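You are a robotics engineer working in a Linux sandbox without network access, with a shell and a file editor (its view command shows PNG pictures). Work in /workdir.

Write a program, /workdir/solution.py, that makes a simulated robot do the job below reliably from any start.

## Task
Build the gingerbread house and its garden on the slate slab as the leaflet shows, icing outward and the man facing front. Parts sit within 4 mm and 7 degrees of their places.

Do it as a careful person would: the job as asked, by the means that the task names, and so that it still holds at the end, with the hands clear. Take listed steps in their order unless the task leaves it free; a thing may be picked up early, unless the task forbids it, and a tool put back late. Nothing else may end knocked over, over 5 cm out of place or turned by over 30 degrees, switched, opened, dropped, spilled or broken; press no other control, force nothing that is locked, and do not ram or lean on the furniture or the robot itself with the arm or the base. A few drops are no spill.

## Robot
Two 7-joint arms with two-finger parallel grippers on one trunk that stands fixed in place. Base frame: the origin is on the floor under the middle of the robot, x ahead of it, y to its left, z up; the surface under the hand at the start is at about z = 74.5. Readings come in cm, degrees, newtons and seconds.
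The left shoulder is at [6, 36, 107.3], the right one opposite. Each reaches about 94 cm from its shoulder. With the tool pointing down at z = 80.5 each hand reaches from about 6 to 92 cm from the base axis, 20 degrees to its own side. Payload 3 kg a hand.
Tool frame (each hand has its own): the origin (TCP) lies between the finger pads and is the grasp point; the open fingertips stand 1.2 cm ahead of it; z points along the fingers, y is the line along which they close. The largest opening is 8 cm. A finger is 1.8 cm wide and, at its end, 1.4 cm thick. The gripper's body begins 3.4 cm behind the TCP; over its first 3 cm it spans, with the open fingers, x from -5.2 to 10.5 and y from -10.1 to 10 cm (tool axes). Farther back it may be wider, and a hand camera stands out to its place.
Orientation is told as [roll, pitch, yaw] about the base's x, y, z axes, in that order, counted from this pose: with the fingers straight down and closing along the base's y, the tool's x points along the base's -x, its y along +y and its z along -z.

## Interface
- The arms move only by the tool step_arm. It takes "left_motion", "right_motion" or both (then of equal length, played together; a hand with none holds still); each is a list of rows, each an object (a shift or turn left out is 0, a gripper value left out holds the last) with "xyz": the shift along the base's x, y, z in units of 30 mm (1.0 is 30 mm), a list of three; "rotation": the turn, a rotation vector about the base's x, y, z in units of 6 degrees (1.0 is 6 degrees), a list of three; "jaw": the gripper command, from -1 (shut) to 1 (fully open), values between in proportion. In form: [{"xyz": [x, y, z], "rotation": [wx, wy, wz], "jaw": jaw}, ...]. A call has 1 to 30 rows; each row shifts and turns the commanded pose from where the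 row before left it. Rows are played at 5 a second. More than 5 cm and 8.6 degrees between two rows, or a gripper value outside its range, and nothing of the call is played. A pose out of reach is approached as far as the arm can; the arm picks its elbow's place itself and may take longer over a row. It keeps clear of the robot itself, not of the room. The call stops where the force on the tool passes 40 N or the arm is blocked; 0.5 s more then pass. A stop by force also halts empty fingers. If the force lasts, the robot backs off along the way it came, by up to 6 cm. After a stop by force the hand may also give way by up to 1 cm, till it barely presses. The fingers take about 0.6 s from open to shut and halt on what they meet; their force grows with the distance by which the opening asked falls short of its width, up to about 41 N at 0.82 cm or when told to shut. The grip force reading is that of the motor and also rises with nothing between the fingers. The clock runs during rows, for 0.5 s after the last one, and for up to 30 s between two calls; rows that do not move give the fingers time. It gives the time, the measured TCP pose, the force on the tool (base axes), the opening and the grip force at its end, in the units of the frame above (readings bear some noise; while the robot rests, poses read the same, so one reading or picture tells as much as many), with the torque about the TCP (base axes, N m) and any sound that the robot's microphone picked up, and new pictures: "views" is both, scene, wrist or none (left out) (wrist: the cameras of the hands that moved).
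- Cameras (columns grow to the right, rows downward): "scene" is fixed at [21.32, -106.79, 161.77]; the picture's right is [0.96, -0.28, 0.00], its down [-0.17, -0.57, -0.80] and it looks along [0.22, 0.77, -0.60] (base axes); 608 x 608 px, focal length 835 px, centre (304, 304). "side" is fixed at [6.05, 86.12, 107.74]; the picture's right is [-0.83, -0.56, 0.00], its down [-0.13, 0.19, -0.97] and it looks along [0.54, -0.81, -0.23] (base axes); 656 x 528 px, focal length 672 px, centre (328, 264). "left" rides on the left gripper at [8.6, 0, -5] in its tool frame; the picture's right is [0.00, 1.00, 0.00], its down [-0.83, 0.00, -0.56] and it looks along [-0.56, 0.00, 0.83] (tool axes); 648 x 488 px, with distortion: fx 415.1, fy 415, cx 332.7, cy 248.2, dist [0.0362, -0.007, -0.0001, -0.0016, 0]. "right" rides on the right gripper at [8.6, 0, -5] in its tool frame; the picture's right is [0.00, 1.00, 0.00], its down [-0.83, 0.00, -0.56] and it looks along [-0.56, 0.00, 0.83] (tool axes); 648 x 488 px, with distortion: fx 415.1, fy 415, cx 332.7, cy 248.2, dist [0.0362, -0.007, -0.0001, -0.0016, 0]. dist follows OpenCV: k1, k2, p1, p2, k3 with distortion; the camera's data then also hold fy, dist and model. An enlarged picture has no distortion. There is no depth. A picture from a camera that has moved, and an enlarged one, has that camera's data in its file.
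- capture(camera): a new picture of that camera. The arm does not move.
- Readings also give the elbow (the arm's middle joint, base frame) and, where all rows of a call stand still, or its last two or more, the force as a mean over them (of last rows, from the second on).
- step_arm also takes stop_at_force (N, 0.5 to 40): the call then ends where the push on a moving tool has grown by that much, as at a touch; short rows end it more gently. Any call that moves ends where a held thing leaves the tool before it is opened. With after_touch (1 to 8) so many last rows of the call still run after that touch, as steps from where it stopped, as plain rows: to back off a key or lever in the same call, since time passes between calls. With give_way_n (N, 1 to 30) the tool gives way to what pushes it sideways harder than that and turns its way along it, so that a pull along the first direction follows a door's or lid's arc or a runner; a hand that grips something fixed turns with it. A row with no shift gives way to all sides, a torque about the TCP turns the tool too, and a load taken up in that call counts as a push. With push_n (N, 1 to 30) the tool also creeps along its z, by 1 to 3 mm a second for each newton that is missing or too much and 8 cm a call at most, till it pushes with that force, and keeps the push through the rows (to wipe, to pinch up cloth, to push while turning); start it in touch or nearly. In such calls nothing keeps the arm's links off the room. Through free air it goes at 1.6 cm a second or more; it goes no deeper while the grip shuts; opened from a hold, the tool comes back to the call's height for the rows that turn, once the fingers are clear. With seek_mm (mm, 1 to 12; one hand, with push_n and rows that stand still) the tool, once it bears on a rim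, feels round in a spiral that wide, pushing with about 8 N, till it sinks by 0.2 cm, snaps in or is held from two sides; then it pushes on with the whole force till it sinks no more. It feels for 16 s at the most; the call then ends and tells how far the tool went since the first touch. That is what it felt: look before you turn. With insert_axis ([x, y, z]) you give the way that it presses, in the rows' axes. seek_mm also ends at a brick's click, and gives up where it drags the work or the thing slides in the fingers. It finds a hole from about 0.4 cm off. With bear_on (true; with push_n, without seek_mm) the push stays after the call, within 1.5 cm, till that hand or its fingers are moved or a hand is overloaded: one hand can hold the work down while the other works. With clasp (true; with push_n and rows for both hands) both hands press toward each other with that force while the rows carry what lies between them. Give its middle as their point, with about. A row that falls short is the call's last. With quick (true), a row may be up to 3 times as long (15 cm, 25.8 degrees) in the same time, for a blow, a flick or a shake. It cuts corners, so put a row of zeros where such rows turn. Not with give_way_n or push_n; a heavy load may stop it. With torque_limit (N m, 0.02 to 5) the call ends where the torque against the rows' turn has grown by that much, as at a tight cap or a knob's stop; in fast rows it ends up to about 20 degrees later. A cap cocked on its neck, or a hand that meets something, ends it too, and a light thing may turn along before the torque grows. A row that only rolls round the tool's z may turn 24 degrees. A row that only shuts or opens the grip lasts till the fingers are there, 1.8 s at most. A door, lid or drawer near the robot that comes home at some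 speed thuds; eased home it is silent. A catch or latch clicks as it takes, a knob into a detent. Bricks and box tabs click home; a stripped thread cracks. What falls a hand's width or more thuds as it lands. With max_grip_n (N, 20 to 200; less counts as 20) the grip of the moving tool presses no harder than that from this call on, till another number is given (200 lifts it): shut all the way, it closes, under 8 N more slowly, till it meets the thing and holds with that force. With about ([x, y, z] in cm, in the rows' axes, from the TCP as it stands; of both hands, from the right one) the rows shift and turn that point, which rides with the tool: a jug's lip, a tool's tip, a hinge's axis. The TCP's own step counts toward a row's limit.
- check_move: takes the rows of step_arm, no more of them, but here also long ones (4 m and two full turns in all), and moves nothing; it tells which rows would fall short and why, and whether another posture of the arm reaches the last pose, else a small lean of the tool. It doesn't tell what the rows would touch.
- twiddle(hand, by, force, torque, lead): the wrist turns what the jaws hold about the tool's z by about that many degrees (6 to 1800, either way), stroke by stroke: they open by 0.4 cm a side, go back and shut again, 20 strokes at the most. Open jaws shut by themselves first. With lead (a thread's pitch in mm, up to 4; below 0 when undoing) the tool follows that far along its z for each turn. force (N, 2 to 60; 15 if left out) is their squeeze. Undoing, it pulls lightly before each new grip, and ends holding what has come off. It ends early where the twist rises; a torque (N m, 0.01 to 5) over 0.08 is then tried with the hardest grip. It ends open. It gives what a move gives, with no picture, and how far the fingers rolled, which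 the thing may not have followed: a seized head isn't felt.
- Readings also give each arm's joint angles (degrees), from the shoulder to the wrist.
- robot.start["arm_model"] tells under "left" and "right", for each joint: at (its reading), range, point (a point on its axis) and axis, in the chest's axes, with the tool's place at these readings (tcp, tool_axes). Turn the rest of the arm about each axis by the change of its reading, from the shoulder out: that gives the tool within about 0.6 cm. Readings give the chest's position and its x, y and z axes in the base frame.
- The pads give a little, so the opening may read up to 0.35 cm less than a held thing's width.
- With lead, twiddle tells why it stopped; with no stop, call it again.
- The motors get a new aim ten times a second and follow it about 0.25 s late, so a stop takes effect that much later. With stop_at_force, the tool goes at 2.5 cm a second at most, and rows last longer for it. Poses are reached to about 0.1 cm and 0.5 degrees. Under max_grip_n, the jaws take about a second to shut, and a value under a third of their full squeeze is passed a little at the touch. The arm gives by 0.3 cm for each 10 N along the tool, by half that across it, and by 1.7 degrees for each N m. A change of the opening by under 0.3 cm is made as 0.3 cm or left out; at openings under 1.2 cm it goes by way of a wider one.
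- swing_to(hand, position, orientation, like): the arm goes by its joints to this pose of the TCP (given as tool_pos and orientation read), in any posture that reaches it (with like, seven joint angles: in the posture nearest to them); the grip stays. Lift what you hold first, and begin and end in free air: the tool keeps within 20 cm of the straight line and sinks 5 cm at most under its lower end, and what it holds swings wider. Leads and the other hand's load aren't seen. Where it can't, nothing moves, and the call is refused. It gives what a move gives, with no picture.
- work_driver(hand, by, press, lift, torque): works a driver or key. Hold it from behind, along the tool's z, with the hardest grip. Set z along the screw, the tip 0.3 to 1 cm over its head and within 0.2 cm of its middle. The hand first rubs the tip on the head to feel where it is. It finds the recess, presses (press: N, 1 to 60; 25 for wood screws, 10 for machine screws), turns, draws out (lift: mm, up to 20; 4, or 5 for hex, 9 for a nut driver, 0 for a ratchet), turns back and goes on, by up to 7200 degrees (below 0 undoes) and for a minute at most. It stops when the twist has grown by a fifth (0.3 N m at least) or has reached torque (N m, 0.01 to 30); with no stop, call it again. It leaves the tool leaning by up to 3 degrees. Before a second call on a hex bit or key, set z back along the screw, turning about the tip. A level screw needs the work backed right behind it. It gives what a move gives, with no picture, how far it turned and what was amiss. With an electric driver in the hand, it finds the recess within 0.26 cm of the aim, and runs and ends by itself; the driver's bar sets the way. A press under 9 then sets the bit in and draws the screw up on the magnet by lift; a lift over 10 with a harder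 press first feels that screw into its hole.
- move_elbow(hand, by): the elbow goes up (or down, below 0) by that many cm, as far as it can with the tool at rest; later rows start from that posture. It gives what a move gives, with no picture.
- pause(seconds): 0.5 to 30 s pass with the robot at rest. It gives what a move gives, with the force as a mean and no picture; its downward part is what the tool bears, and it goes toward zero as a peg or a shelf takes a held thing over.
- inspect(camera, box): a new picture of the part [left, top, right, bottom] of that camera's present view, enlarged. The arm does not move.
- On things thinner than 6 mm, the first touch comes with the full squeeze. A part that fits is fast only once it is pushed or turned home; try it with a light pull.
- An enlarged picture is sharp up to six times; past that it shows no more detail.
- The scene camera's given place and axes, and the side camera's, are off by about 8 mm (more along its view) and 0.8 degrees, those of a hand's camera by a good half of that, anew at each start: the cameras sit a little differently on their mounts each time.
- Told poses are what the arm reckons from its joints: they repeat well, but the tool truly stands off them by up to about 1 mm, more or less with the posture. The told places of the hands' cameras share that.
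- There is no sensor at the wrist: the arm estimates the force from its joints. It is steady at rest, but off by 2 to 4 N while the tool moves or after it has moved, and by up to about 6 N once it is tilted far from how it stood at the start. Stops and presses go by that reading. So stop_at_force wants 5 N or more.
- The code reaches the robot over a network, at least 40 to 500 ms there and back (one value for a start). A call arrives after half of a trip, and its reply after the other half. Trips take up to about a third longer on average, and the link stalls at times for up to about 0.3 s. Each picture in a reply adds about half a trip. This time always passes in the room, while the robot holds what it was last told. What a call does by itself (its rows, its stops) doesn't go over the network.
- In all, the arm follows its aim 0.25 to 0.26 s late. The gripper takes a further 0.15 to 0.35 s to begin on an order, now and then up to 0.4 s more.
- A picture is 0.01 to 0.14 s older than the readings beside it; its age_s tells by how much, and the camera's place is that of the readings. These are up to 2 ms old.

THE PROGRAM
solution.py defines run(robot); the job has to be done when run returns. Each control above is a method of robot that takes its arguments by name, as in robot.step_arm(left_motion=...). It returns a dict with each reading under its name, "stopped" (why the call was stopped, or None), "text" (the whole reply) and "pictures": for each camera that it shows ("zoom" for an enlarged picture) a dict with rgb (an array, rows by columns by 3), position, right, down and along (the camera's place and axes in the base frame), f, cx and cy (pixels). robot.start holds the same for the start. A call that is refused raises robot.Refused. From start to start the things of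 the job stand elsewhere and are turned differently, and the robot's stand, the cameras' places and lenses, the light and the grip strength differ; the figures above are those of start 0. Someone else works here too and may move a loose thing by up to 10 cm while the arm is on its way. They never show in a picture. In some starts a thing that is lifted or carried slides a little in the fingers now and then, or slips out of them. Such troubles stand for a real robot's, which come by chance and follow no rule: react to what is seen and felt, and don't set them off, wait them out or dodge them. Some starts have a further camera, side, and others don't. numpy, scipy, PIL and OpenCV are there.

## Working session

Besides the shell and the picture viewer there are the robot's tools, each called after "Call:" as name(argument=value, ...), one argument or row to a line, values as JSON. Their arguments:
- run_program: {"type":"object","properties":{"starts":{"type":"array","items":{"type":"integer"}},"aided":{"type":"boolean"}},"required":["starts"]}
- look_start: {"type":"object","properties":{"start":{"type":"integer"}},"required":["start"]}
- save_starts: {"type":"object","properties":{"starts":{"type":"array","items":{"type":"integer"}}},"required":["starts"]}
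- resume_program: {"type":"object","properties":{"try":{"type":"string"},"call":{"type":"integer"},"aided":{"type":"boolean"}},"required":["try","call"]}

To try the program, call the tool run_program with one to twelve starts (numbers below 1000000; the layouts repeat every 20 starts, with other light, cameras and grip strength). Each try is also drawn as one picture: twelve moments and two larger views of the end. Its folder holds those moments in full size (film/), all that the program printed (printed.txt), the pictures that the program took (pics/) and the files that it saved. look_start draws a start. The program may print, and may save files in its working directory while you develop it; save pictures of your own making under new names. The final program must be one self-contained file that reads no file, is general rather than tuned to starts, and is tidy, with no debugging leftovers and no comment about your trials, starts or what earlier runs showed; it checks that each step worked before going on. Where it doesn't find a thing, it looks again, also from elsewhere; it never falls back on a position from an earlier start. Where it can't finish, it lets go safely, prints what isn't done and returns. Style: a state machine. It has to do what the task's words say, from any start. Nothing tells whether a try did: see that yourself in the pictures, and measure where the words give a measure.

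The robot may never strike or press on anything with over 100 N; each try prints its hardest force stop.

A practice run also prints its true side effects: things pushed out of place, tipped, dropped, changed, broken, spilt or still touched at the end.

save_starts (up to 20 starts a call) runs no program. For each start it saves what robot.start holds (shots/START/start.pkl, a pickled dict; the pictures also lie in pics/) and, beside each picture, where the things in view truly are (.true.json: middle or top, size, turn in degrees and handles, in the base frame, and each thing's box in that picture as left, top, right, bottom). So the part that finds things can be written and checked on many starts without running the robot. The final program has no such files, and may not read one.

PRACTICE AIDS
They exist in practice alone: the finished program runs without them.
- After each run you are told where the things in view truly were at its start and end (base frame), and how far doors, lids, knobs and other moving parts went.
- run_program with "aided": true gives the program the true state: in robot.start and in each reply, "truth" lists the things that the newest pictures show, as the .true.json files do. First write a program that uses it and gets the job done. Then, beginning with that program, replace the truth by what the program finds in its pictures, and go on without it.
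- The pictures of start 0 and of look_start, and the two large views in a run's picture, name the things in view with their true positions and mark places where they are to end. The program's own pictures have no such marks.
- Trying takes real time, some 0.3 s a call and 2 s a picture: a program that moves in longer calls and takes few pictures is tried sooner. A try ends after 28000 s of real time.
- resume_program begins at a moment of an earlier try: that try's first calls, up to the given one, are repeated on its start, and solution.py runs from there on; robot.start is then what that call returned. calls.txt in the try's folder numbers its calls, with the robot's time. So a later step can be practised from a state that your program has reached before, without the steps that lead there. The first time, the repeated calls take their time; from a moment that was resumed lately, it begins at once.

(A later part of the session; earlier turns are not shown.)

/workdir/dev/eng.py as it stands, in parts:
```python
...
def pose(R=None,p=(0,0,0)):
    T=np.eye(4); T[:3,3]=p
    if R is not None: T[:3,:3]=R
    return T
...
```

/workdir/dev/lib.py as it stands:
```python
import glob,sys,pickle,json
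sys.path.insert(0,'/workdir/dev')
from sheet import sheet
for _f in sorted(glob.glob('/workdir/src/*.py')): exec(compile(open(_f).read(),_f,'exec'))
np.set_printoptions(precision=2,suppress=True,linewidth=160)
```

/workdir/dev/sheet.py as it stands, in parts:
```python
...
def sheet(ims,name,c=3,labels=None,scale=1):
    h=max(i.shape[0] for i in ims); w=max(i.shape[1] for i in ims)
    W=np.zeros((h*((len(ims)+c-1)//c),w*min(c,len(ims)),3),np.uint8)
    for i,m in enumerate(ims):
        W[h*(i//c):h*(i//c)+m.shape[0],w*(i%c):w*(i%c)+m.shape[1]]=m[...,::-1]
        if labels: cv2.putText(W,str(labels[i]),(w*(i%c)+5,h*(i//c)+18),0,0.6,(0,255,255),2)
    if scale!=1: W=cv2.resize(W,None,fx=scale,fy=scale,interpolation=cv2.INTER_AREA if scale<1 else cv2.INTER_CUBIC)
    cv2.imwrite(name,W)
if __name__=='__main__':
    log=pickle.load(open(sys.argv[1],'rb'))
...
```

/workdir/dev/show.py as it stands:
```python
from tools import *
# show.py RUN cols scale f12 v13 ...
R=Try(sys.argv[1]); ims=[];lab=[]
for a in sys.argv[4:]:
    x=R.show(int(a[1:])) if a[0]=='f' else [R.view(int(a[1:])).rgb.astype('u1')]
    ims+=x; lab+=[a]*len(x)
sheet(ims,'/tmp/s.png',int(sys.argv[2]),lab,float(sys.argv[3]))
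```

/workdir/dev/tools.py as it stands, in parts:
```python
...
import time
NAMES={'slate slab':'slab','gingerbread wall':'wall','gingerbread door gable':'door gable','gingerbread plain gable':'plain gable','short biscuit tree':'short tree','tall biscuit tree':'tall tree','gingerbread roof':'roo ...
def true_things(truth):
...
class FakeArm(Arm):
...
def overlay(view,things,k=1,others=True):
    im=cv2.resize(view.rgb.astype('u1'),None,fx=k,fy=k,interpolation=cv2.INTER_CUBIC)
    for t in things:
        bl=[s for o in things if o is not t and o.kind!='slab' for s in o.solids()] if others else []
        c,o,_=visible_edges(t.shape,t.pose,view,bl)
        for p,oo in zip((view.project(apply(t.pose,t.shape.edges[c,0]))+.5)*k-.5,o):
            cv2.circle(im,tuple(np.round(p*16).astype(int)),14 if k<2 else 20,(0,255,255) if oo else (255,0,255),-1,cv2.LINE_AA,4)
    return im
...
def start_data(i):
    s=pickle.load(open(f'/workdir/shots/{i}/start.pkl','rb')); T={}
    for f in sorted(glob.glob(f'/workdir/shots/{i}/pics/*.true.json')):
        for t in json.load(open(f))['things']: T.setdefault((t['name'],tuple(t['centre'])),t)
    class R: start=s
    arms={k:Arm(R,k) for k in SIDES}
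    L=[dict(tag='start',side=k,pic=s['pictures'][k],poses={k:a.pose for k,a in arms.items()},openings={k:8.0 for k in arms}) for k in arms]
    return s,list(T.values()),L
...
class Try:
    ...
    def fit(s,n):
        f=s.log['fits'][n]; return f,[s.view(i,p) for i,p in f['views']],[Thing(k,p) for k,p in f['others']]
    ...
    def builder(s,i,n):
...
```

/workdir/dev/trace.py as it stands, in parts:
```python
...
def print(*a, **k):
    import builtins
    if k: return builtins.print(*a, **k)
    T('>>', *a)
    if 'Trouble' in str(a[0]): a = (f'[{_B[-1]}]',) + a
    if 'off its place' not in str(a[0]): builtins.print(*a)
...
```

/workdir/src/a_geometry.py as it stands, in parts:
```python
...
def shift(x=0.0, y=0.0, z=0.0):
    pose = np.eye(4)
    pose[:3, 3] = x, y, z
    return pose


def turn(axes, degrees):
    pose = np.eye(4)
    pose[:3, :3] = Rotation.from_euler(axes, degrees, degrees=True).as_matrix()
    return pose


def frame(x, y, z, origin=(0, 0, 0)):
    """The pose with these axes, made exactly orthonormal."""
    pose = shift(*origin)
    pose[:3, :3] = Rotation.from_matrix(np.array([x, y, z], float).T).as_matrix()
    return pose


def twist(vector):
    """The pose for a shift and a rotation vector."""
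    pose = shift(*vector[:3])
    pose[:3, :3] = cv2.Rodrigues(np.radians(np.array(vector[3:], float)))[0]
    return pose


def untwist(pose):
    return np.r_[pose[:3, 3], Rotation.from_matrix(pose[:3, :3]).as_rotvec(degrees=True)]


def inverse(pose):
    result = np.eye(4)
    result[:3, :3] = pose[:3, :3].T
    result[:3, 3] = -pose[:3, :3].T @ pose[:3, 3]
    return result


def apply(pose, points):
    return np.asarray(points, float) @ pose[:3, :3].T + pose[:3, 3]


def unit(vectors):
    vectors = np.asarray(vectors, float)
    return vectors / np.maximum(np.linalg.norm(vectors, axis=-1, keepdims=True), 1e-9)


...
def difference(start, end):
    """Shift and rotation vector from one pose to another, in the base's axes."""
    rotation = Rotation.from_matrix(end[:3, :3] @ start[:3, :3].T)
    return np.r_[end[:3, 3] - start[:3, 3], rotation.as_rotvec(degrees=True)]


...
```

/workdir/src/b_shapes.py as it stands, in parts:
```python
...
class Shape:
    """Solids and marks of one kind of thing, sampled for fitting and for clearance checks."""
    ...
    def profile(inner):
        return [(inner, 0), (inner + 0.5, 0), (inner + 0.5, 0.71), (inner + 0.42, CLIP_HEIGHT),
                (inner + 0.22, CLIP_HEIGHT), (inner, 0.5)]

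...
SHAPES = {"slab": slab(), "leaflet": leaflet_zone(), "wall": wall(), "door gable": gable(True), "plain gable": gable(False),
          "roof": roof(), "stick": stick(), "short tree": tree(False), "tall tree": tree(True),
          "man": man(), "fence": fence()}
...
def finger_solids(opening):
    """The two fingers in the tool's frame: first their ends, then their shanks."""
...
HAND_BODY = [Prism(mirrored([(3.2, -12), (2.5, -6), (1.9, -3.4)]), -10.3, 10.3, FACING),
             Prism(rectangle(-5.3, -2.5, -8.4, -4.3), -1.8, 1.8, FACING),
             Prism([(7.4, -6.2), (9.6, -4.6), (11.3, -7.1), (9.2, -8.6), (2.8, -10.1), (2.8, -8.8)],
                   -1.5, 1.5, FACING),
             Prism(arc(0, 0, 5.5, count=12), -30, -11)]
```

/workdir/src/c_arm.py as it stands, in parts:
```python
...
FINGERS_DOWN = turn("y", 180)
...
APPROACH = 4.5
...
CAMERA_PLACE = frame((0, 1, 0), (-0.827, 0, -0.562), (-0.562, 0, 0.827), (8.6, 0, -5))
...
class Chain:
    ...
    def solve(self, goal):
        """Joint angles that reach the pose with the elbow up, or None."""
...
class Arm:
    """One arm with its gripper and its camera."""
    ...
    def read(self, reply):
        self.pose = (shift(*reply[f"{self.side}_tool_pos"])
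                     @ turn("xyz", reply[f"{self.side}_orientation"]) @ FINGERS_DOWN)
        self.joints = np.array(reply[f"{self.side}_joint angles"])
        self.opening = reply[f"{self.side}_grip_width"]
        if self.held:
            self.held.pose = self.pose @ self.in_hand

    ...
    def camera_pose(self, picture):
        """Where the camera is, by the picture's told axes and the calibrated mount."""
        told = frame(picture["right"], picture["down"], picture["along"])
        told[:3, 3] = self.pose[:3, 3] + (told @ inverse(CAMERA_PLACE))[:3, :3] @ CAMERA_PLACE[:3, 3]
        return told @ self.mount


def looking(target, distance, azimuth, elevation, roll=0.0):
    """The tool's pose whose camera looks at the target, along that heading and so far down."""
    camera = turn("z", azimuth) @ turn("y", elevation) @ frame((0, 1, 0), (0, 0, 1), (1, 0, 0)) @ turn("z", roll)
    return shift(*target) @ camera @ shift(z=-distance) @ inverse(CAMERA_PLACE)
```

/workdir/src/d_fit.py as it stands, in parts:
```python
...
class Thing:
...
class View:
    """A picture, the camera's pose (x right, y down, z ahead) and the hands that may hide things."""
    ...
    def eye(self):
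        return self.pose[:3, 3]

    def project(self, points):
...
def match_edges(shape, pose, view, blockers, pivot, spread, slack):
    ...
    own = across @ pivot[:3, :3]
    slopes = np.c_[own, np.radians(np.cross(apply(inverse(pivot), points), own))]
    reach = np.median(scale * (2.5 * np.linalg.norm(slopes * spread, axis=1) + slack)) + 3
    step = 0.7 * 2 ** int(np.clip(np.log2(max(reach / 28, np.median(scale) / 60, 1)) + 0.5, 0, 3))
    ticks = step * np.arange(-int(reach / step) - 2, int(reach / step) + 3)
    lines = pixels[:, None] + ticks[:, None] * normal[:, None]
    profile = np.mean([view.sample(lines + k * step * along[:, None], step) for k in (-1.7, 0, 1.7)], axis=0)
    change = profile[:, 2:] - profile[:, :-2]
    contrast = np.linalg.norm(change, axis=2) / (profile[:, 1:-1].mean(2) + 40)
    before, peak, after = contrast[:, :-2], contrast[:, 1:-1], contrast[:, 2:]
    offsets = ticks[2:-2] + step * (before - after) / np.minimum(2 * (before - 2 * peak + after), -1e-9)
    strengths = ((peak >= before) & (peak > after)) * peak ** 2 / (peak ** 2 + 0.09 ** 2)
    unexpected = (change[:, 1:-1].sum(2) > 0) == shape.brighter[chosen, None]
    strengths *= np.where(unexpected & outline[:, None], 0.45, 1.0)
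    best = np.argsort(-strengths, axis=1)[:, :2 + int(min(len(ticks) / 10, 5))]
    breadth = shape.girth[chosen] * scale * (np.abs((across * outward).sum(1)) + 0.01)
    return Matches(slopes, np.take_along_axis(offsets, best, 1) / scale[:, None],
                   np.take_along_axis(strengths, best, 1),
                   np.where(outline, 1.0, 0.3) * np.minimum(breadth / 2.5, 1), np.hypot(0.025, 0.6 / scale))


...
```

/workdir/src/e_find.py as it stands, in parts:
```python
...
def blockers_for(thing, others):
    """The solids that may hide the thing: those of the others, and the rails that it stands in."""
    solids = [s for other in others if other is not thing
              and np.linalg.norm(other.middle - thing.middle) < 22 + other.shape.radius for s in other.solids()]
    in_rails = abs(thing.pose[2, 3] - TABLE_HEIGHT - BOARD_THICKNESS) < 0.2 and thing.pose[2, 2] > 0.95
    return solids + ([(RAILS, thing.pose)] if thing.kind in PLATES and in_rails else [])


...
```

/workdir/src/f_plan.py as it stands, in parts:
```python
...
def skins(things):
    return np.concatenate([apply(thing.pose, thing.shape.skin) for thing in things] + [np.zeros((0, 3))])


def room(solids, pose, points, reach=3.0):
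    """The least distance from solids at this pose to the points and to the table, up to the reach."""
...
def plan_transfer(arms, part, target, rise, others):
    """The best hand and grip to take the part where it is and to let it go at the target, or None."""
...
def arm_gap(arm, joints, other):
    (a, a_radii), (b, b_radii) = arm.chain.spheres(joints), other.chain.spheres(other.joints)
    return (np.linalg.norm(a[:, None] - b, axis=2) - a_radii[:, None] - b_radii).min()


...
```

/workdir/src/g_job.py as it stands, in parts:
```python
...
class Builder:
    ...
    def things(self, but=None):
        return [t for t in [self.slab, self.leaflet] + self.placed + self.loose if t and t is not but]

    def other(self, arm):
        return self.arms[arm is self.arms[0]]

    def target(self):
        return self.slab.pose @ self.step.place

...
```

```bash
cd /workdir && export PYTHONPATH=dev:$PYTHONPATH; cat > /tmp/a.py <<'E'
from tools import *
for run,ns in (('010_start4',(57,63)),('010_start5',(57,)),('010_start2',(66,80,86)),('010_start7',(57,76))):
  R=Try(run)
  for n in ns:
    f,V,O=R.fit(n); t=Thing('roof',f['pose']); pv=f['pivot']; v=V[1]
    tr=min([np.array(x['centre']) for x in R.log['truth'][v.index] if 'roof' in x['name']],key=lambda c:np.linalg.norm(c-t.middle))
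    d=R.log['views'][v.index]; out=[]
    for s in (1,.98,.97,.96,.95,.94):
        S=pv@np.diag([1,s,1,1])@inverse(pv)
        r=fit(t.shape,S@t.pose,[v],(.6,.6,.6,2,4,2),blockers_for(t,O),pv)
        out.append(f"{s}: {r.support:.2f} {(apply(r.pose,(0,0,1.15))-tr)@unit(tr-v.eye):.2f}")
    print(run,n,min(d['openings'].values()),'close along',(inverse(t.pose)@pv)[:3,1].round(1),' | '.join(out))
E
python3 /tmp/a.py; sed -n 34,53p runs/010_start2/trace.txt | cut -c1-150;  sed -n 240,256p runs/010_start2/trace.txt | cut -c1-150
```

```text
010_start4 57 1.66 close along [-0.  1. -0.] 1: 0.67 0.91 | 0.98: 0.72 0.35 | 0.97: 0.71 0.05 | 0.96: 0.69 -0.27 | 0.95: 0.66 -0.60 | 0.94: 0.64 -0.97
010_start4 63 1.66 close along [0. 1. 0.] 1: 0.67 0.81 | 0.98: 0.70 0.23 | 0.97: 0.70 -0.08 | 0.96: 0.68 -0.40 | 0.95: 0.66 -0.75 | 0.94: 0.65 -1.10
010_start5 57 1.65 close along [-0.  1. -0.] 1: 0.70 0.74 | 0.98: 0.74 0.15 | 0.97: 0.74 -0.15 | 0.96: 0.71 -0.47 | 0.95: 0.68 -0.81 | 0.94: 0.65 -1.19
010_start2 66 1.62 close along [0. 1. 0.] 1: 0.65 -0.04 | 0.98: 0.65 -0.17 | 0.97: 0.65 -0.14 | 0.96: 0.64 -0.20 | 0.95: 0.64 -0.32 | 0.94: 0.63 -0.42
010_start2 80 1.62 close along [-0.  1. -0.] 1: 0.60 0.59 | 0.98: 0.60 0.16 | 0.97: 0.60 -0.07 | 0.96: 0.60 -0.31 | 0.95: 0.59 -0.57 | 0.94: 0.58 -0.82
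010_start2 86 1.62 close along [0. 1. 0.] 1: 0.60 0.77 | 0.98: 0.60 0.23 | 0.97: 0.60 -0.06 | 0.96: 0.61 -0.35 | 0.95: 0.62 -0.63 | 0.94: 0.62 -0.93
010_start7 57 1.65 close along [0. 1. 0.] 1: 0.64 0.56 | 0.98: 0.63 0.08 | 0.97: 0.62 -0.16 | 0.96: 0.62 -0.40 | 0.95: 0.61 -0.67 | 0.94: 0.60 -0.91
010_start7 76 1.65 close along [-1.  0.  0.] 1: 0.60 0.67 | 0.98: 0.61 0.16 | 0.97: 0.59 -0.13 | 0.96: 0.59 -0.41 | 0.95: 0.59 -0.71 | 0.94: 0.59 -1.00
choose [left wall] call 52 t 101.2 real 143
locate [right wall] call 52 t 101.2 real 143
   fit#19 wall v[22] merit 0.65 [ 0.06  0.06  0.03 -0.02 -0.31 -0.3 ]
   plan left [-5.66  0.    5.04] w 0.7 tilt 15 15 drop 0.05 cost 3.6 3s
pick [right wall] call 55 t 108.4 real 152
   fit#20 wall v[23] merit 0.55 [-0.04 -0.09  0.06 -0.18 -0.06  0.02]
   fit#21 wall v[24] merit 0.11 [-0.    0.   -0.   -0.   -0.    0.01]
>> Trouble: the wall is no longer between the fingers
recover [right wall] call 62 t 122.1 real 161
choose [right wall] call 63 t 124.3 real 162
locate [right wall] call 63 t 124.3 real 162
   fit#22 wall v[25] merit 0.65 [ 0.04  0.09 -0.03  0.15  0.03 -0.04]
   plan left [-5.66  0.    5.04] w 0.7 tilt 15 15 drop 0.05 cost 3.6 4s
pick [right wall] call 66 t 129.9 real 171
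   fit#23 wall v[26] merit 0.55 [-0.06  0.    0.01 -0.09 -0.05  0.07]
   fit#24 wall v[27] merit 0.11 [ 0.   -0.    0.    0.    0.   -0.01]
>> Trouble: the wall is no longer between the fingers
recover [right wall] call 73 t 143.2 real 180
choose [right wall] call 74 t 145.5 real 181
locate [right wall] call 74 t 145.5 real 181
choose [right short tree] call 324 t 523.1 real 672
locate [left tall tree] call 324 t 523.1 real 672
   fit#125 tall tree v[128] merit 0.62 [ 0.13 -0.07 -0.02  0.27  0.1   1.47]
   plan left [0.   0.   5.55] w 3.6 tilt 0 0 drop 0.05 cost 4.0 6s
pick [left tall tree] call 327 t 530.0 real 685
   fit#126 tall tree v[129] merit 0.62 [-0.07  0.18 -0.06 -0.16  0.18 -0.26]
   fit#127 tall tree v[130] merit 0.67 [ 0.   -0.01  0.07 -0.04  0.15 -0.18]
   closed 3.27
aim [left tall tree] call 336 t 550.5 real 701
align [left tall tree] call 340 t 558.1 real 710
   fit#128 slab v[131] merit 0.50 [ 0.29 -0.24 -0.17  0.09 -0.13 -0.07]
   fit#129 slab v[132, 133] merit 0.51 [ 0.09 -0.25 -0.12  0.07  0.01  0.01]
   fit#130 tall tree v[131, 133] merit 0.34 ('tool', array([ 0.1 , -0.24, -0.02, -0.09,  1.45, -0.55]))
   fit#131 tall tree v[131, 133] merit 0.34 ('tool', array([ 0.09, -0.24, -0.02, -0.14,  1.5 , -0.72]))
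>> Trouble: the tall tree is not seen in the fingers
mounts [array([-0.16, -0.11, -0.03, -0.15,  0.51,  0.23]), array([ 0.04, -0.33,  0.5 ,  0.05, -0.34,  0.03])] slab [ 51.81  -7.4   76.09  -0.    -0.  
```

```bash
cd /workdir && export PYTHONPATH=dev:$PYTHONPATH; python3 dev/show.py 010_start2 3 0.8 f20 f21 f127 f130 f128; sed -n 2,9p runs/010_start2/trace.txt | cut -c1-150; tail -1 runs/010_start2/trace.txt
```

```text
   identify#0 v[0] 1/1 2s slab [52.1 -7.9 75.7] 0.55
calibrate_cameras [] call 2 t 1.9 real 5
   fit#1 slab v[1] merit 0.51 [-0.14  0.18 -0.05 -0.09  0.6  -0.19]
   fit#2 slab v[2] merit 0.46 [ 0.05  0.16 -0.01 -0.51  0.24 -0.12]
   fit#3 slab v[3] merit 0.50 [ 0.02  0.19  0.   -0.52  0.73 -0.02]
   fit#4 slab v[4] merit 0.55 [-0.51 -0.01  0.8   0.33  0.17  0.33]
   fit#5 slab v[5] merit 0.53 [-0.24  0.41  0.81  0.17 -0.09  0.31]
   fit#6 slab v[6] merit 0.59 [-0.17  0.45  0.84  0.22  0.18  0.2 ]
mounts [array([-0.16, -0.11, -0.03, -0.15,  0.51,  0.23]), array([ 0.04, -0.33,  0.5 ,  0.05, -0.34,  0.03])] slab [ 51.81  -7.4   76.09  -0.    -0.   -94.56]
```

View /tmp/s.png

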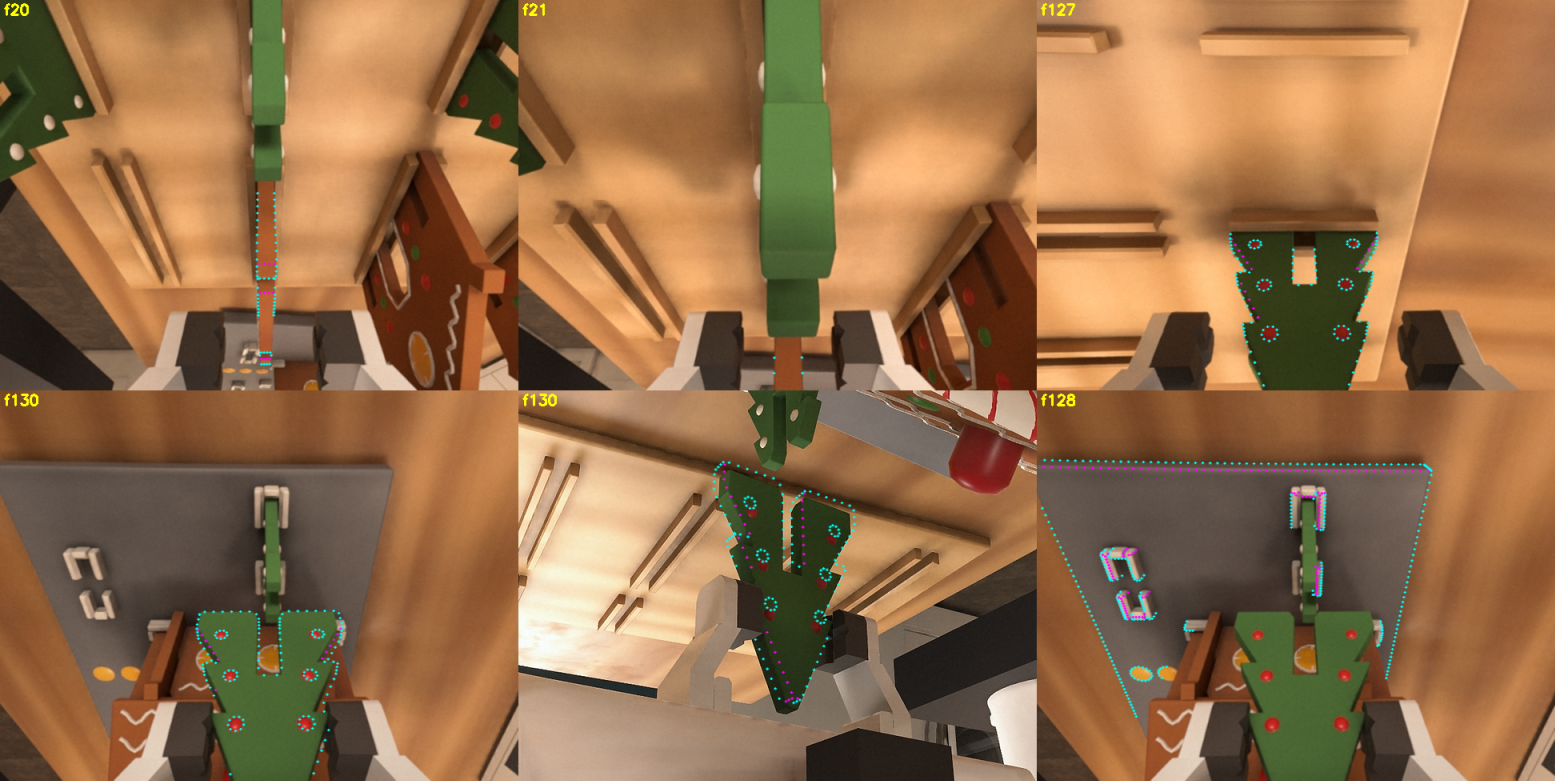

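```bash
cd /workdir && export PYTHONPATH=dev:$PYTHONPATH; cat > dev/bundle.py <<'E'
from tools import *
import os
def gather(run):
    p=f'/tmp/bundle_{run}.pkl'
    if os.path.exists(p): return pickle.load(open(p,'rb'))
    R=Try(run); out=[]; seen=set()
    mounts=dict(zip(('left','right'),[np.array([float(x) for x in m.split(',')]) for m in __import__('re').findall(r'array\(\[(.*?)\]\)',open(R.dir+'/trace.txt').read().split('mounts')[1])]))
    for n,f in enumerate(R.log['fits']):
        if f.get('kind')!='slab': continue
        f,V,O=R.fit(n); v=V[0]; d=R.log['views'][v.index]; key=(d['side'],tuple(d['poses'][d['side']][:3,3].round(0)))
        if key in seen: continue
        seen.add(key); t=Thing('slab',f['result'])
        r=fit(t.shape,t.pose,[v],(.5,.5,.5,1,1,1),blockers_for(t,O))
        js=json.load(open(R.files[v.index].replace('.png','.json')))
        told=FakeArm(d['poses'][d['side']],8).camera_pose(js)
        fg=None
        if d['state']=='calibrate_cameras':
            v.hands=[]; tool=d['poses'][d['side']]
            fg=inverse(v.pose)@fit(Shape(finger_solids(round(d['openings'][d['side']],2)),step=0.15),tool,[v],(0.4,0.4,0.4,0.6,0.6,0.6),pivot=tool).pose
        out.append(dict(side=d['side'],state=d['state'],told=told,rel=inverse(v.pose)@r.pose,sup=r.support,seen=r.seen,tool=d['poses'][d['side']],fg=fg,i=v.index))
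    tr=[t for k in sorted(R.log['truth'])[:3] for t in R.log['truth'][k] if t['name']=='slate slab'][0]
    pickle.dump((out,tr),open(p,'wb')); return out,tr
if __name__=='__main__':
  for run in sys.argv[1:]:
    D,tr=gather(run); D=[d for d in D if d['seen']>110 and d['sup']>.5]
    def slab(x): return shift(x[0],x[1],75.9)@turn('z',x[2])
    def res(x,raw=False):
        o=[]
        for d in D:
            k=3+7*(d['side']=='right'); rel=d['rel'].copy(); rel[2,3]*=1+x[k+6]/100
            o.append(difference(slab(x),d['told']@twist(x[k:k+6])@rel))
        o=np.array(o)
        return o if raw else (o/[.1,.1,.1,.25,.25,.25]).ravel()
    x=least_squares(res,np.r_[tr['centre'][:2],tr['yaw'],np.zeros(14)],loss='soft_l1').x
    print(run,len(D),'slab-truth',x[:3]-[*tr['centre'][:2],tr['yaw']],'\n L',x[3:10],'R',x[10:],'\n rms',np.sqrt((res(x,True)**2).mean(0)))
    for s,k in (('left',3),('right',10)):
        print('  fingers',s,np.array([untwist(inverse(d['tool'])@d['told']@twist(x[k:k+6])@d['fg']) for d in D if d['side']==s and d['fg'] is not None]).mean(0),' dist',[round(np.linalg.norm(d['rel'][:3,3])) for d in D if d['side']==s])
E
python3 dev/bundle.py 010_start2 010_start4 010_start5 010_start7
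```

```text
010_start2 38 slab-truth [-0.07 -0.03  0.51] 
 L [-0.19 -0.2   0.15 -0.29  0.55  0.11 -0.71] R [-0.29 -0.24  0.94  0.11 -0.13  0.02 -0.54] 
 rms [0.05 0.06 0.06 0.3  0.31 0.08]
  fingers left [-0.02 -0.02  0.19 -0.24 -0.36 -0.39]  dist [35, 35, 17, 16, 19, 15, 13, 17, 24, 17, 21, 26, 25, 23, 47, 43, 17, 19, 16, 19, 27]
  fingers right [-0.36 -0.3   0.36  0.05  0.08  0.14]  dist [34, 34, 34, 28, 42, 46, 41, 21, 21, 23, 22, 20, 18, 22, 32, 48, 31]
010_start4 22 slab-truth [ 0.07  0.02 -0.25] 
 L [ 0.34 -0.05  0.17 -0.15  0.05 -0.57 -0.3 ] R [-0.12  0.45 -0.03 -0.32  0.21  0.53 -0.93] 
 rms [0.09 0.06 0.07 0.21 0.34 0.11]
  fingers left [ 0.07  0.05  0.1   0.1  -0.22 -0.29]  dist [35, 35, 35, 43, 15, 13, 17, 23, 17, 21, 24, 22, 45]
  fingers right [-0.07  0.02  0.29 -0.09 -0.1  -0.05]  dist [35, 35, 35, 14, 12, 16, 34, 45, 39]
010_start5 16 slab-truth [0.01 0.01 0.23] 
 L [ 0.28  0.12 -0.71 -0.48 -0.15 -0.18 -0.32] R [ 0.09 -0.15  0.12 -0.96  0.6   0.06  0.65] 
 rms [0.03 0.04 0.06 0.19 0.34 0.09]
  fingers left [ 0.    0.04  0.13  0.1  -0.04  0.09]  dist [36, 36, 36, 44, 15, 14, 18, 24, 18, 22, 26, 24, 46]
  fingers right nan  dist [14, 12, 16]
010_start7 30 slab-truth [-0.03  0.04 -0.51] 
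 L [ 0.52 -0.24  0.23 -0.24 -0.24 -0.33 -0.69] R [ 0.26 -0.09  0.94 -0.66  0.01  0.02 -0.76] 
 rms [0.04 0.03 0.06 0.21 0.48 0.11]
  fingers left [-0.03  0.03  0.13  0.1  -0.21  0.09]  dist [35, 35, 35, 43, 14, 13, 17, 23, 17, 21, 26, 23, 21, 19, 23, 46, 48]
  fingers right [ 0.01 -0.02  0.22 -0.1  -0.67  0.07]  dist [34, 34, 34, 13, 12, 15, 42, 41, 45, 46, 22, 20, 24]/workdir/dev/bundle.py:37: RuntimeWarning: Mean of empty slice.
  print('  fingers',s,np.array([untwist(inverse(d['tool'])@d['told']@twist(x[k:k+6])@d['fg']) for d in D if d['side']==s and d['fg'] is not None]).mean(0),' dist',[round(np.linalg.norm(d['rel'][:3,3])) for d in D if d['side']==s])
numpy/_core/_methods.py:144: RuntimeWarning: invalid value encountered in scalar divide
  ret = ret.dtype.type(ret / rcount)
```

```bash
cd /workdir && export PYTHONPATH=dev:$PYTHONPATH; cat > /tmp/a.py <<'E'
from tools import *
import bundle
# residual of the slab's silhouette edges (solid 0) against clips+dots
R=Try('010_start4'); ims=[]
for n in (1,4):
    f,V,O=R.fit(n); v=V[0]; t=Thing('slab',f['result'])
    im=overlay(v,[t],5)
    for c in ((15.5,10.5,0),(-15.5,-10.5,0),(15.5,-10.5,0),(0,-4.5,0)):
        p=(v.project(apply(t.pose,c))*5).astype(int)
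        if (p>150).all() and p[0]<3090 and p[1]<2290: ims.append(im[p[1]-150:p[1]+150,p[0]-150:p[0]+150])
R=Try('010_start2')
for n in (4,):
    f,V,O=R.fit(n); v=V[0]; d=R.log['views'][v.index]; v.hands=[]; tool=d['poses']['right']
    SHAPES['f']=Shape(finger_solids(8.0),step=0.15); r=fit(SHAPES['f'],tool,[v],(0.4,0.4,0.4,0.6,0.6,0.6),pivot=tool)
    im=overlay(v,[Thing('f',r.pose)],2); ims+=[im[676:,:300],im[676:,-300:]]
sheet(ims,'/tmp/s.png',5,['']*len(ims),1)
E
python3 /tmp/a.py
```

```text
(no output)
```

View /tmp/s.png

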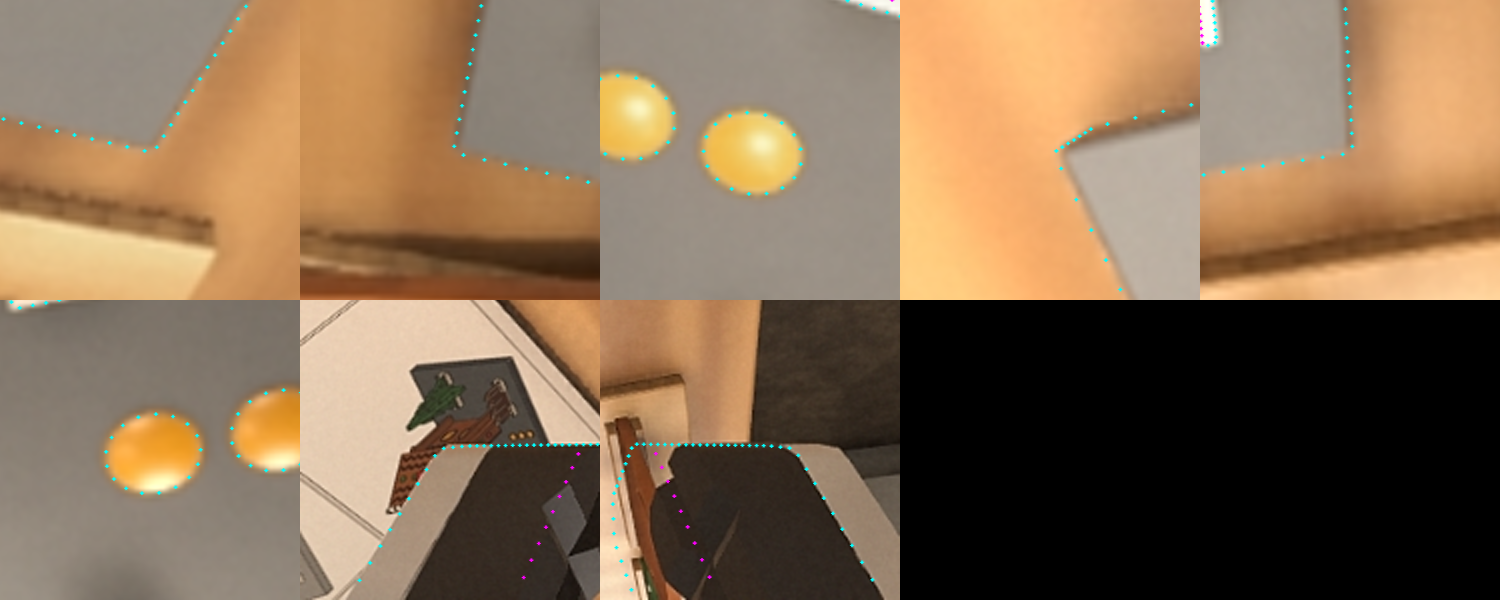

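```bash
cd /workdir && export PYTHONPATH=dev:$PYTHONPATH; python3 - <<'E'
p='src/d_fit.py'; s=open(p).read()
s=s.replace('''    contrast = np.linalg.norm(change, axis=2) / (profile[:, 1:-1].mean(2) + 40)
    before, peak, after = contrast[:, :-2], contrast[:, 1:-1], contrast[:, 2:]
    offsets = ticks[2:-2] + step * (before - after) / np.minimum(2 * (before - 2 * peak + after), -1e-9)
    strengths = ((peak >= before) & (peak > after)) * peak ** 2 / (peak ** 2 + 0.09 ** 2)
''','''    steepness = np.linalg.norm(change, axis=2)
    before, peak, after = steepness[:, :-2], steepness[:, 1:-1], steepness[:, 2:]
    offsets = ticks[2:-2] + step * (before - after) / np.minimum(2 * (before - 2 * peak + after), -1e-9)
    contrast = peak / (profile[:, 2:-2].mean(2) + 40)
    strengths = ((peak >= before) & (peak > after)) * contrast ** 2 / (contrast ** 2 + 0.09 ** 2)
''')
open(p,'w').write(s)
E
rm /tmp/bundle_*; python3 dev/bundle.py 010_start2 010_start4 010_start7 2>&1 | cut -c1-130
```

```text
010_start2 40 slab-truth [-0.07 -0.03  0.5 ] 
 L [-0.19 -0.19  0.1  -0.24  0.55  0.11 -0.53] R [-0.3  -0.2   0.94  0.16 -0.12  0.03 -0.58] 
 rms [0.05 0.08 0.06 0.28 0.27 0.08]
  fingers left [-0.02 -0.02  0.16 -0.24 -0.18 -0.34]  dist [35, 35, 35, 17, 16, 19, 15, 14, 17, 24, 17, 21, 26, 25, 23, 45, 47, 43
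  fingers right [-0.39 -0.3   0.35  0.05  0.13  0.15]  dist [34, 34, 34, 28, 42, 46, 41, 21, 21, 23, 22, 20, 18, 22, 32, 48, 31]
010_start4 23 slab-truth [ 0.08  0.01 -0.26] 
 L [ 0.33 -0.04  0.17 -0.13  0.06 -0.56 -0.35] R [-0.14  0.51 -0.09 -0.25  0.24  0.55 -0.78] 
 rms [0.09 0.06 0.07 0.2  0.31 0.1 ]
  fingers left [ 0.05  0.04  0.1   0.07 -0.15 -0.28]  dist [35, 35, 35, 43, 15, 13, 17, 23, 17, 21, 24, 22, 45]
  fingers right [-0.08 -0.01  0.24 -0.2   0.1  -0.1 ]  dist [35, 35, 35, 14, 12, 16, 33, 45, 39, 23]
010_start7 30 slab-truth [-0.02  0.03 -0.46] 
 L [ 0.5  -0.21  0.21 -0.2  -0.19 -0.37 -0.66] R [ 0.25 -0.06  0.94 -0.63  0.03 -0.02 -0.78] 
 rms [0.04 0.03 0.06 0.18 0.42 0.1 ]
  fingers left [-0.05  0.02  0.11  0.04 -0.17  0.01]  dist [35, 35, 35, 43, 14, 13, 17, 23, 17, 21, 26, 23, 21, 19, 23, 46, 48]
  fingers right [-0.01 -0.03  0.21 -0.1  -0.61  0.03]  dist [34, 34, 34, 13, 12, 15, 42, 41, 46, 46, 22, 20, 24]
```

```bash
cd /workdir && export PYTHONPATH=dev:$PYTHONPATH; cat > /tmp/a.py <<'E'
from tools import *
sets={'old':[(-75,55,35),(0,60,35),(-30,80,35)],
 'a':[(-90,55,38),(-90,75,22),(0,55,22),(70,80,22),(45,65,40)],
 'b':[(-100,50,38),(-120,75,22),(60,80,22),(30,60,40)],
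 'c':[(-100,50,38),(-120,75,21),(-30,55,21),(60,80,21),(30,60,40)]}
def cov(views):
    S=shift(48,0,75.9)@turn('z',-90); rec=[]
    for k,side in enumerate((1,-1)):
        for az,el,d in views:
            c=looking(S[:3,3],d,az*side,el)@CAMERA_PLACE; rec.append((k,c,inverse(c)@S))
    def res(x):
        s=shift(x[12],x[13])@S@turn('z',x[14])
        return np.r_[x[:12]/.5,np.concatenate([difference(s,c@twist(x[6*k:6*k+6])@r)/[.06,.06,.06,.25,.25,.1] for k,c,r in rec])]
    J=np.array([(res(np.eye(15)[i]*1e-4)-res(np.zeros(15)))/1e-4 for i in range(15)]).T
    C=np.linalg.inv(J.T@J); out=[np.sqrt(np.diag(C))[[0,1,2,3,4,5,12,13,14]]]
    for d in (10,40):
        A=np.array([(apply(twist(np.eye(6)[i]*1e-4),(0,0,d))-(0,0,d))/1e-4 for i in range(6)]).T
        out.append(np.sqrt(np.diag(A@C[:6,:6]@A.T)))
    return out
for k,v in sets.items(): print(k,*cov(v))
ok=defaultdict(int)
for i in range(20):
    s,T,L=start_data(i)
    class R: start=s
    c=[t for t in T if t['name']=='slate slab'][0]['centre']; lf=Thing('leaflet',shift(c[0],c[1],75.9)@turn('z',[t for t in T if t['name']=='slate slab'][0]['yaw'])); pts=skins([lf])
    for side,sg in (('left',1),('right',-1)):
        a=Arm(R,side)
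        for v in sorted({x for vs in sets.values() for x in vs}):
            tool=looking((c[0],c[1],75.9),v[2],v[0]*sg,v[1])
            ok[v]+=a.chain.solve(tool) is not None and room(HAND_BODY,tool,pts,3)>=2.5
print(dict(ok))
E
python3 /tmp/a.py
```

```text
old [0.11 0.1  0.04 0.14 0.17 0.27 0.05 0.05 0.29] [0.09 0.08 0.04] [0.06 0.05 0.04]
a [0.06 0.05 0.03 0.09 0.11 0.21 0.02 0.02 0.22] [0.05 0.04 0.03] [0.04 0.03 0.03]
b [0.07 0.06 0.03 0.1  0.12 0.22 0.02 0.02 0.22] [0.05 0.05 0.03] [0.04 0.03 0.03]
c [0.06 0.05 0.03 0.09 0.11 0.2  0.02 0.02 0.2 ] [0.04 0.04 0.03] [0.04 0.03 0.03]
{(-120, 75, 21): 40, (-120, 75, 22): 40, (-100, 50, 38): 40, (-90, 55, 38): 40, (-90, 75, 22): 40, (-75, 55, 35): 40, (-30, 55, 21): 40, (-30, 80, 35): 39, (0, 55, 22): 40, (0, 60, 35): 40, (30, 60, 40): 40, (45, 65, 40): 40, (60, 80, 21): 40, (60, 80, 22): 40, (70, 80, 22): 40}
```

```bash
cd /workdir && for s in 2 4 5 7; do echo "== $s"; grep -E "'tool'" runs/010_start$s/trace.txt | sed -E "s/ +fit#[0-9]+ //; s/v\[.*\] merit//; s/\('tool', array\(//; s/[][(),]//g" | awk '{printf "%s | ", $0} END {print ""}' | tr -s ' '; done; sed -n 123,147p runs/010_start7/trace.txt | cut -c1-120; sed -n 183,211p runs/010_start7/calls.txt | tr '\n' ';'
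```

```text
== 2
wall 0.74 -0.13 -0.12 -0.26 0.59 -0.56 0.07 | wall 0.64 -0.05 -0.02 0.01 0.17 0.05 0.08 | wall 0.65 -0.23 -0.13 -0.17 -0.07 0.32 0.1 | wall 0.64 0.03 -0.04 0. -0.68 -0.02 -0.11 | door gable 0.63 0.18 -0.2 0.1 -0.53 0.57 -0.24 | door gable 0.57 0.03 -0. 0.01 0.07 -0.25 0.07 | plain gable 0.65 0.33 -0.18 -0.04 -0.3 0.06 -0. | plain gable 0.64 -0.01 -0.02 -0.01 -0.06 0.11 -0.12 | plain gable 0.50 -0.13 -0.07 -0.14 0.01 -0.46 0.21 | roof 0.54 -0.33 0.19 0.13 -0.06 1.08 -0.32 | roof 0.53 0.03 0.05 0. 0.17 0.03 -0.11 | roof 0.52 -0.02 -0.01 -0.04 0.02 -0.14 0.24 | roof 0.48 -0.52 0.11 0.07 0.28 -0.24 -0. | roof 0.50 0.04 0.07 0.01 -0.05 0.05 -0.28 | roof 0.50 -0.02 -0.01 0.03 0.56 -0.49 0.57 | stick 0.56 0.12 0.05 -0.07 -0.06 -0.51 0.01 | stick 0.66 0.02 0.01 -0.01 -0.01 0.11 0.13 | short tree 0.63 -0.11 0.26 -0.17 0.54 -0.21 0.25 | short tree 0.63 0.07 0.01 -0.06 0.09 0.03 -0.14 | short tree 0.59 0.2 -0.29 -0.18 -0.21 -0.22 -0.67 | short tree 0.62 0.02 -0.01 0. -0.2 0.04 -0.02 | short tree 0.55 -0.03 0.02 -0.06 -0.23 -0.09 -0.05 | tall tree 0.34 0.1 -0.24 -0.02 -0.09 1.45 -0.55 | tall tree 0.34 0.09 -0.24 -0.02 -0.14 1.5 -0.72 | 
== 4
wall 0.67 -0.14 0.1 0.18 0.42 0.35 0.07 | wall 0.60 0.02 -0.09 -0.12 -0.05 -0.05 -0.05 | wall 0.61 -0.07 0.11 0.14 0.24 -0.27 0.15 | wall 0.59 -0.01 -0.01 -0.04 -0.01 0.13 -0.02 | door gable 0.68 0.19 0.06 0.1 -0.05 -0.06 -0.65 | door gable 0.60 -0.07 0.01 -0.08 -0.2 0.13 0.24 | plain gable 0.74 0.13 0.09 0.2 -0.5 0.5 -0.89 | plain gable 0.69 0.05 0.01 -0.01 0.45 -0.39 0.31 | roof 0.40 0.69 0.02 0.63 0.08 3.78 -0.1 | roof 0.42 0.06 0.01 -0.07 0.06 -0.71 -0.08 | roof 0.39 0.04 0.01 0.06 0.07 0.51 0.13 | 
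== 5
wall 0.68 -0.07 0. 0.08 0.53 0.79 0.22 | wall 0.62 -0.01 0.04 -0.06 0.07 0.12 -0.08 | wall 0.58 -0.09 0.06 0.03 -0.22 -0.44 0.38 | wall 0.59 0.02 0.04 -0.03 0.39 -0.11 -0.03 | door gable 0.61 0.06 0.1 0.26 -0.5 -0.09 -0.06 | door gable 0.52 0.01 0.03 -0.01 -0.05 -0.1 0.08 | plain gable 0.68 0.15 0.18 0.1 -0.27 0.59 0.07 | plain gable 0.48 -0.06 -0.07 -0.02 0.22 -0.41 0.1 | roof 0.50 0.61 -0.18 0.45 -0.27 3.02 0.96 | roof 0.52 0.06 0.01 0.02 0.12 0.36 -0.1 | roof 0.51 -0.04 0. -0. 0.02 -0.4 0.06 | 
== 7
wall 0.74 0.01 -0.03 0.15 0.35 0.26 0.15 | wall 0.65 -0.01 0.02 0.01 0.23 0.01 0.01 | wall 0.58 -0.01 0.02 -0.01 0.14 -0.31 0.32 | wall 0.58 -0.01 -0.02 0. 0.15 -0.04 -0.05 | door gable 0.64 0.04 0.12 -0.05 0.26 -0.01 0.12 | door gable 0.57 -0.01 0.01 0.02 0.09 0.15 -0.14 | plain gable 0.49 -0.07 0.16 0.03 0.28 0.2 0.08 | plain gable 0.43 -0.02 -0.03 -0.01 -0.1 0.17 -0.18 | roof 0.54 -0.11 -0.02 0.08 0.98 0.1 0.92 | roof 0.53 -0.01 0.05 0.08 0.16 0.08 0.08 | roof 0.51 -0.04 0.05 0.25 0.18 0.26 0.3 | roof 0.49 0.02 -0.07 -0.01 -0.63 0.07 0. | stick 0.68 0.16 -0.02 0.08 0.02 -0.53 0. | stick 0.68 -0.05 -0.01 0.02 0.03 0.07 -0.03 | 
locate [right roof] call 175 t 286.1 real 366
   fit#63 roof v[66] merit 0.75 [-0.01  0.03  0.   -0.09 -0.43  0.03]
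   plan right [-0.22  0.    2.32] w 1.7 tilt 15 25 drop 0.05 cost 1.8 1s
pick [right roof] call 177 t 290.1 real 371
   fit#64 roof v[67] merit 0.72 [ 0.04  0.02  0.01  0.04 -0.1  -0.12]
   fit#65 roof v[68] merit 0.69 [-0.02 -0.01  0.09 -0.03 -0.1  -0.04]
   closed 1.65
aim [right roof] call 185 t 302.5 real 381
   STOP right stopped in row 4 (right hand): the held thing left the tool; the commanded pose is now the measured one ['
>> Trouble: the roof slipped out of the fingers
find_dropped [right roof] call 187 t 307.8 real 386
search [right roof] call 189 t 310.8 real 388
   identify#66 v[69, 70, 71] 1/1 9s roof [ 37.8 -44.5  76.3] 0.66
choose [right roof] call 197 t 330.6 real 411
locate [right roof] call 197 t 330.6 real 411
   fit#67 roof v[72] merit 0.76 [-0.06  0.04  0.05  0.01 -0.08  0.01]
   plan right [-0.22  0.    2.32] w 1.7 tilt 15 25 drop 0.05 cost 1.8 1s
pick [right roof] call 199 t 341.9 real 420
   fit#68 roof v[73] merit 0.74 [ 0.    0.01 -0.02  0.09 -0.2  -0.11]
   fit#69 roof v[74] merit 0.70 [ 0.03 -0.    0.01 -0.03 -0.11 -0.04]
   closed 1.65
aim [right roof] call 207 t 354.1 real 430
   STOP right stopped (right hand): the held thing left the tool; the commanded pose is now the measured one [] [-0.8, 1
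>> Trouble: the roof slipped out of the fingers
find_dropped [right roof] call 209 t 361.4 real 438
183 298.7 s capture;184 300.8 s step_arm;185 302.5 s step_arm;186 305.8 s swing_to;187 307.8 s step_arm;188 309.1 s step_arm;189 310.8 s step_arm;190 315.5 s swing_to;191 316.5 s swing_to;192 319.8 s swing_to;193 320.0 s capture;194 324.8 s swing_to;195 325.0 s capture;196 330.6 s swing_to;197 330.8 s capture;198 341.9 s swing_to;199 342.1 s inspect;200 345.0 s step_arm;201 346.4 s swing_to;202 346.6 s capture;203 347.8 s step_arm;204 350.1 s step_arm;205 350.3 s capture;206 352.3 s step_arm;207 354.1 s step_arm;208 355.8 s step_arm;209 361.4 s swing_to;210 362.9 s step_arm;211 364.7 s step_arm;
```

```bash
cd /workdir && export PYTHONPATH=dev:$PYTHONPATH
cat > /tmp/a.py <<'E'
from tools import *
for run,n,i in (('010_start3',8,11),('010_start6',8,11)):
    R=Try(run); B=R.builder(i,n); part=B.loose[-1]; B.step=B.steps[0]
    P=plan_transfer(B.arms,part,B.target(),.8,B.things(but=part)); arm=P.arm; o=B.other(arm)
    goal=part.pose@P.grip.pose@shift(z=-APPROACH); q=arm.chain.solve(goal); print(run,arm.side,goal[:3,3],q)
    for x,y in ((40,42),(45,30),(30,55),(20,62),(35,65),(10,65)):
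        o.joints=o.chain.solve(shift(x,y,110)@FINGERS_DOWN)
        print('  ',x,y,o.joints,None if o.joints is None else round(arm_gap(arm,q,o),1))
print(arm.chain.limits.T)
E
python3 /tmp/a.py
```

```text
010_start3 right [35.97 27.51 84.22] [ 64.73  43.     0.    89.5    0.04  47.62 -21.38]
   40 42 [-10.01 -38.08   0.   149.84   0.    68.24 -10.01] 3.0
   45 30 [  8.74 -28.34   0.   142.72   0.    65.62   8.74] 0.0
   30 55 [-38.37 -46.45   0.   154.96   0.    71.5  -38.37] 12.9
   20 62 [-61.7  -48.88   0.   156.28   0.    72.6  -61.7 ] 17.0
   35 65 [-45.   -25.39   0.   140.3    0.    65.09 -45.  ] 17.0
   10 65 [-82.15 -49.46   0.   156.58   0.    72.88 -82.15] 16.0
010_start6 right [39.73 30.6  84.27] [ 63.15  51.14   0.    74.62  -0.12  54.04 -29.91]
   40 42 [ -9.96 -38.06   0.   149.79  -0.    68.27  -9.98] 1.0
   45 30 [  8.78 -28.32   0.   142.67  -0.    65.65   8.76] -2.9
   30 55 [-38.31 -46.46   0.   154.92  -0.01  71.53 -38.33] 11.6
   20 62 [-61.64 -48.9    0.   156.26  -0.01  72.65 -61.66] 18.6
   35 65 [-44.95 -25.4    0.   140.28  -0.    65.12 -44.97] 18.6
   10 65 [-82.09 -49.5    0.   156.57  -0.01  72.93 -82.11] 17.3
[[-164.  -99. -164.    6. -164.  -33. -209.]
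 [ 164.   99.  164.  174.  164.  179.  119.]]
```

View /workdir/start0/pics/000_scene.png

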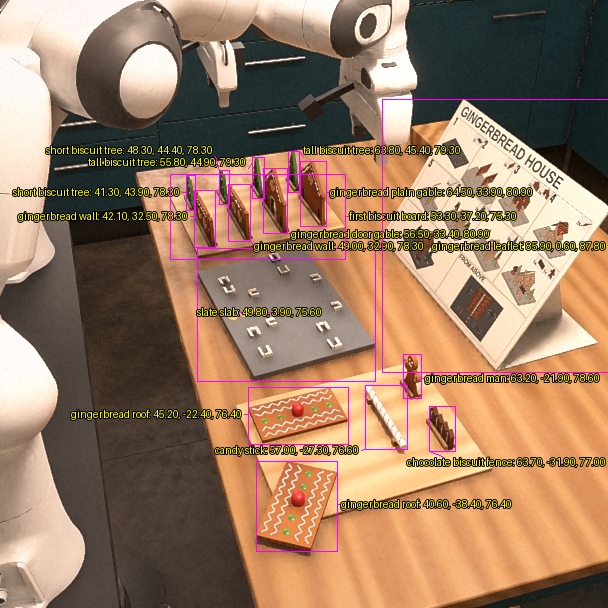

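```bash
cd /workdir && export PYTHONPATH=dev:$PYTHONPATH; cat > /tmp/a.py <<'E'
from tools import *
ims=[]
for i in range(20):
    s,T,L=start_data(i); p=s['pictures']['scene']
    v=View(p,frame(p['right'],p['down'],p['along'],p['position']),[],0); im=p['rgb'].copy()
    for y in (-54,54,-66,66):
        a,b=v.project(np.array([(36,y,74.5),(36,y,110)])).astype(int); cv2.line(im,tuple(a),tuple(b),(0,255,255),2)
    ims.append(im)
sheet(ims,'/tmp/s.png',5,[str(i) for i in range(20)],.55)
E
python3 /tmp/a.py
```

```text
(no output)
```

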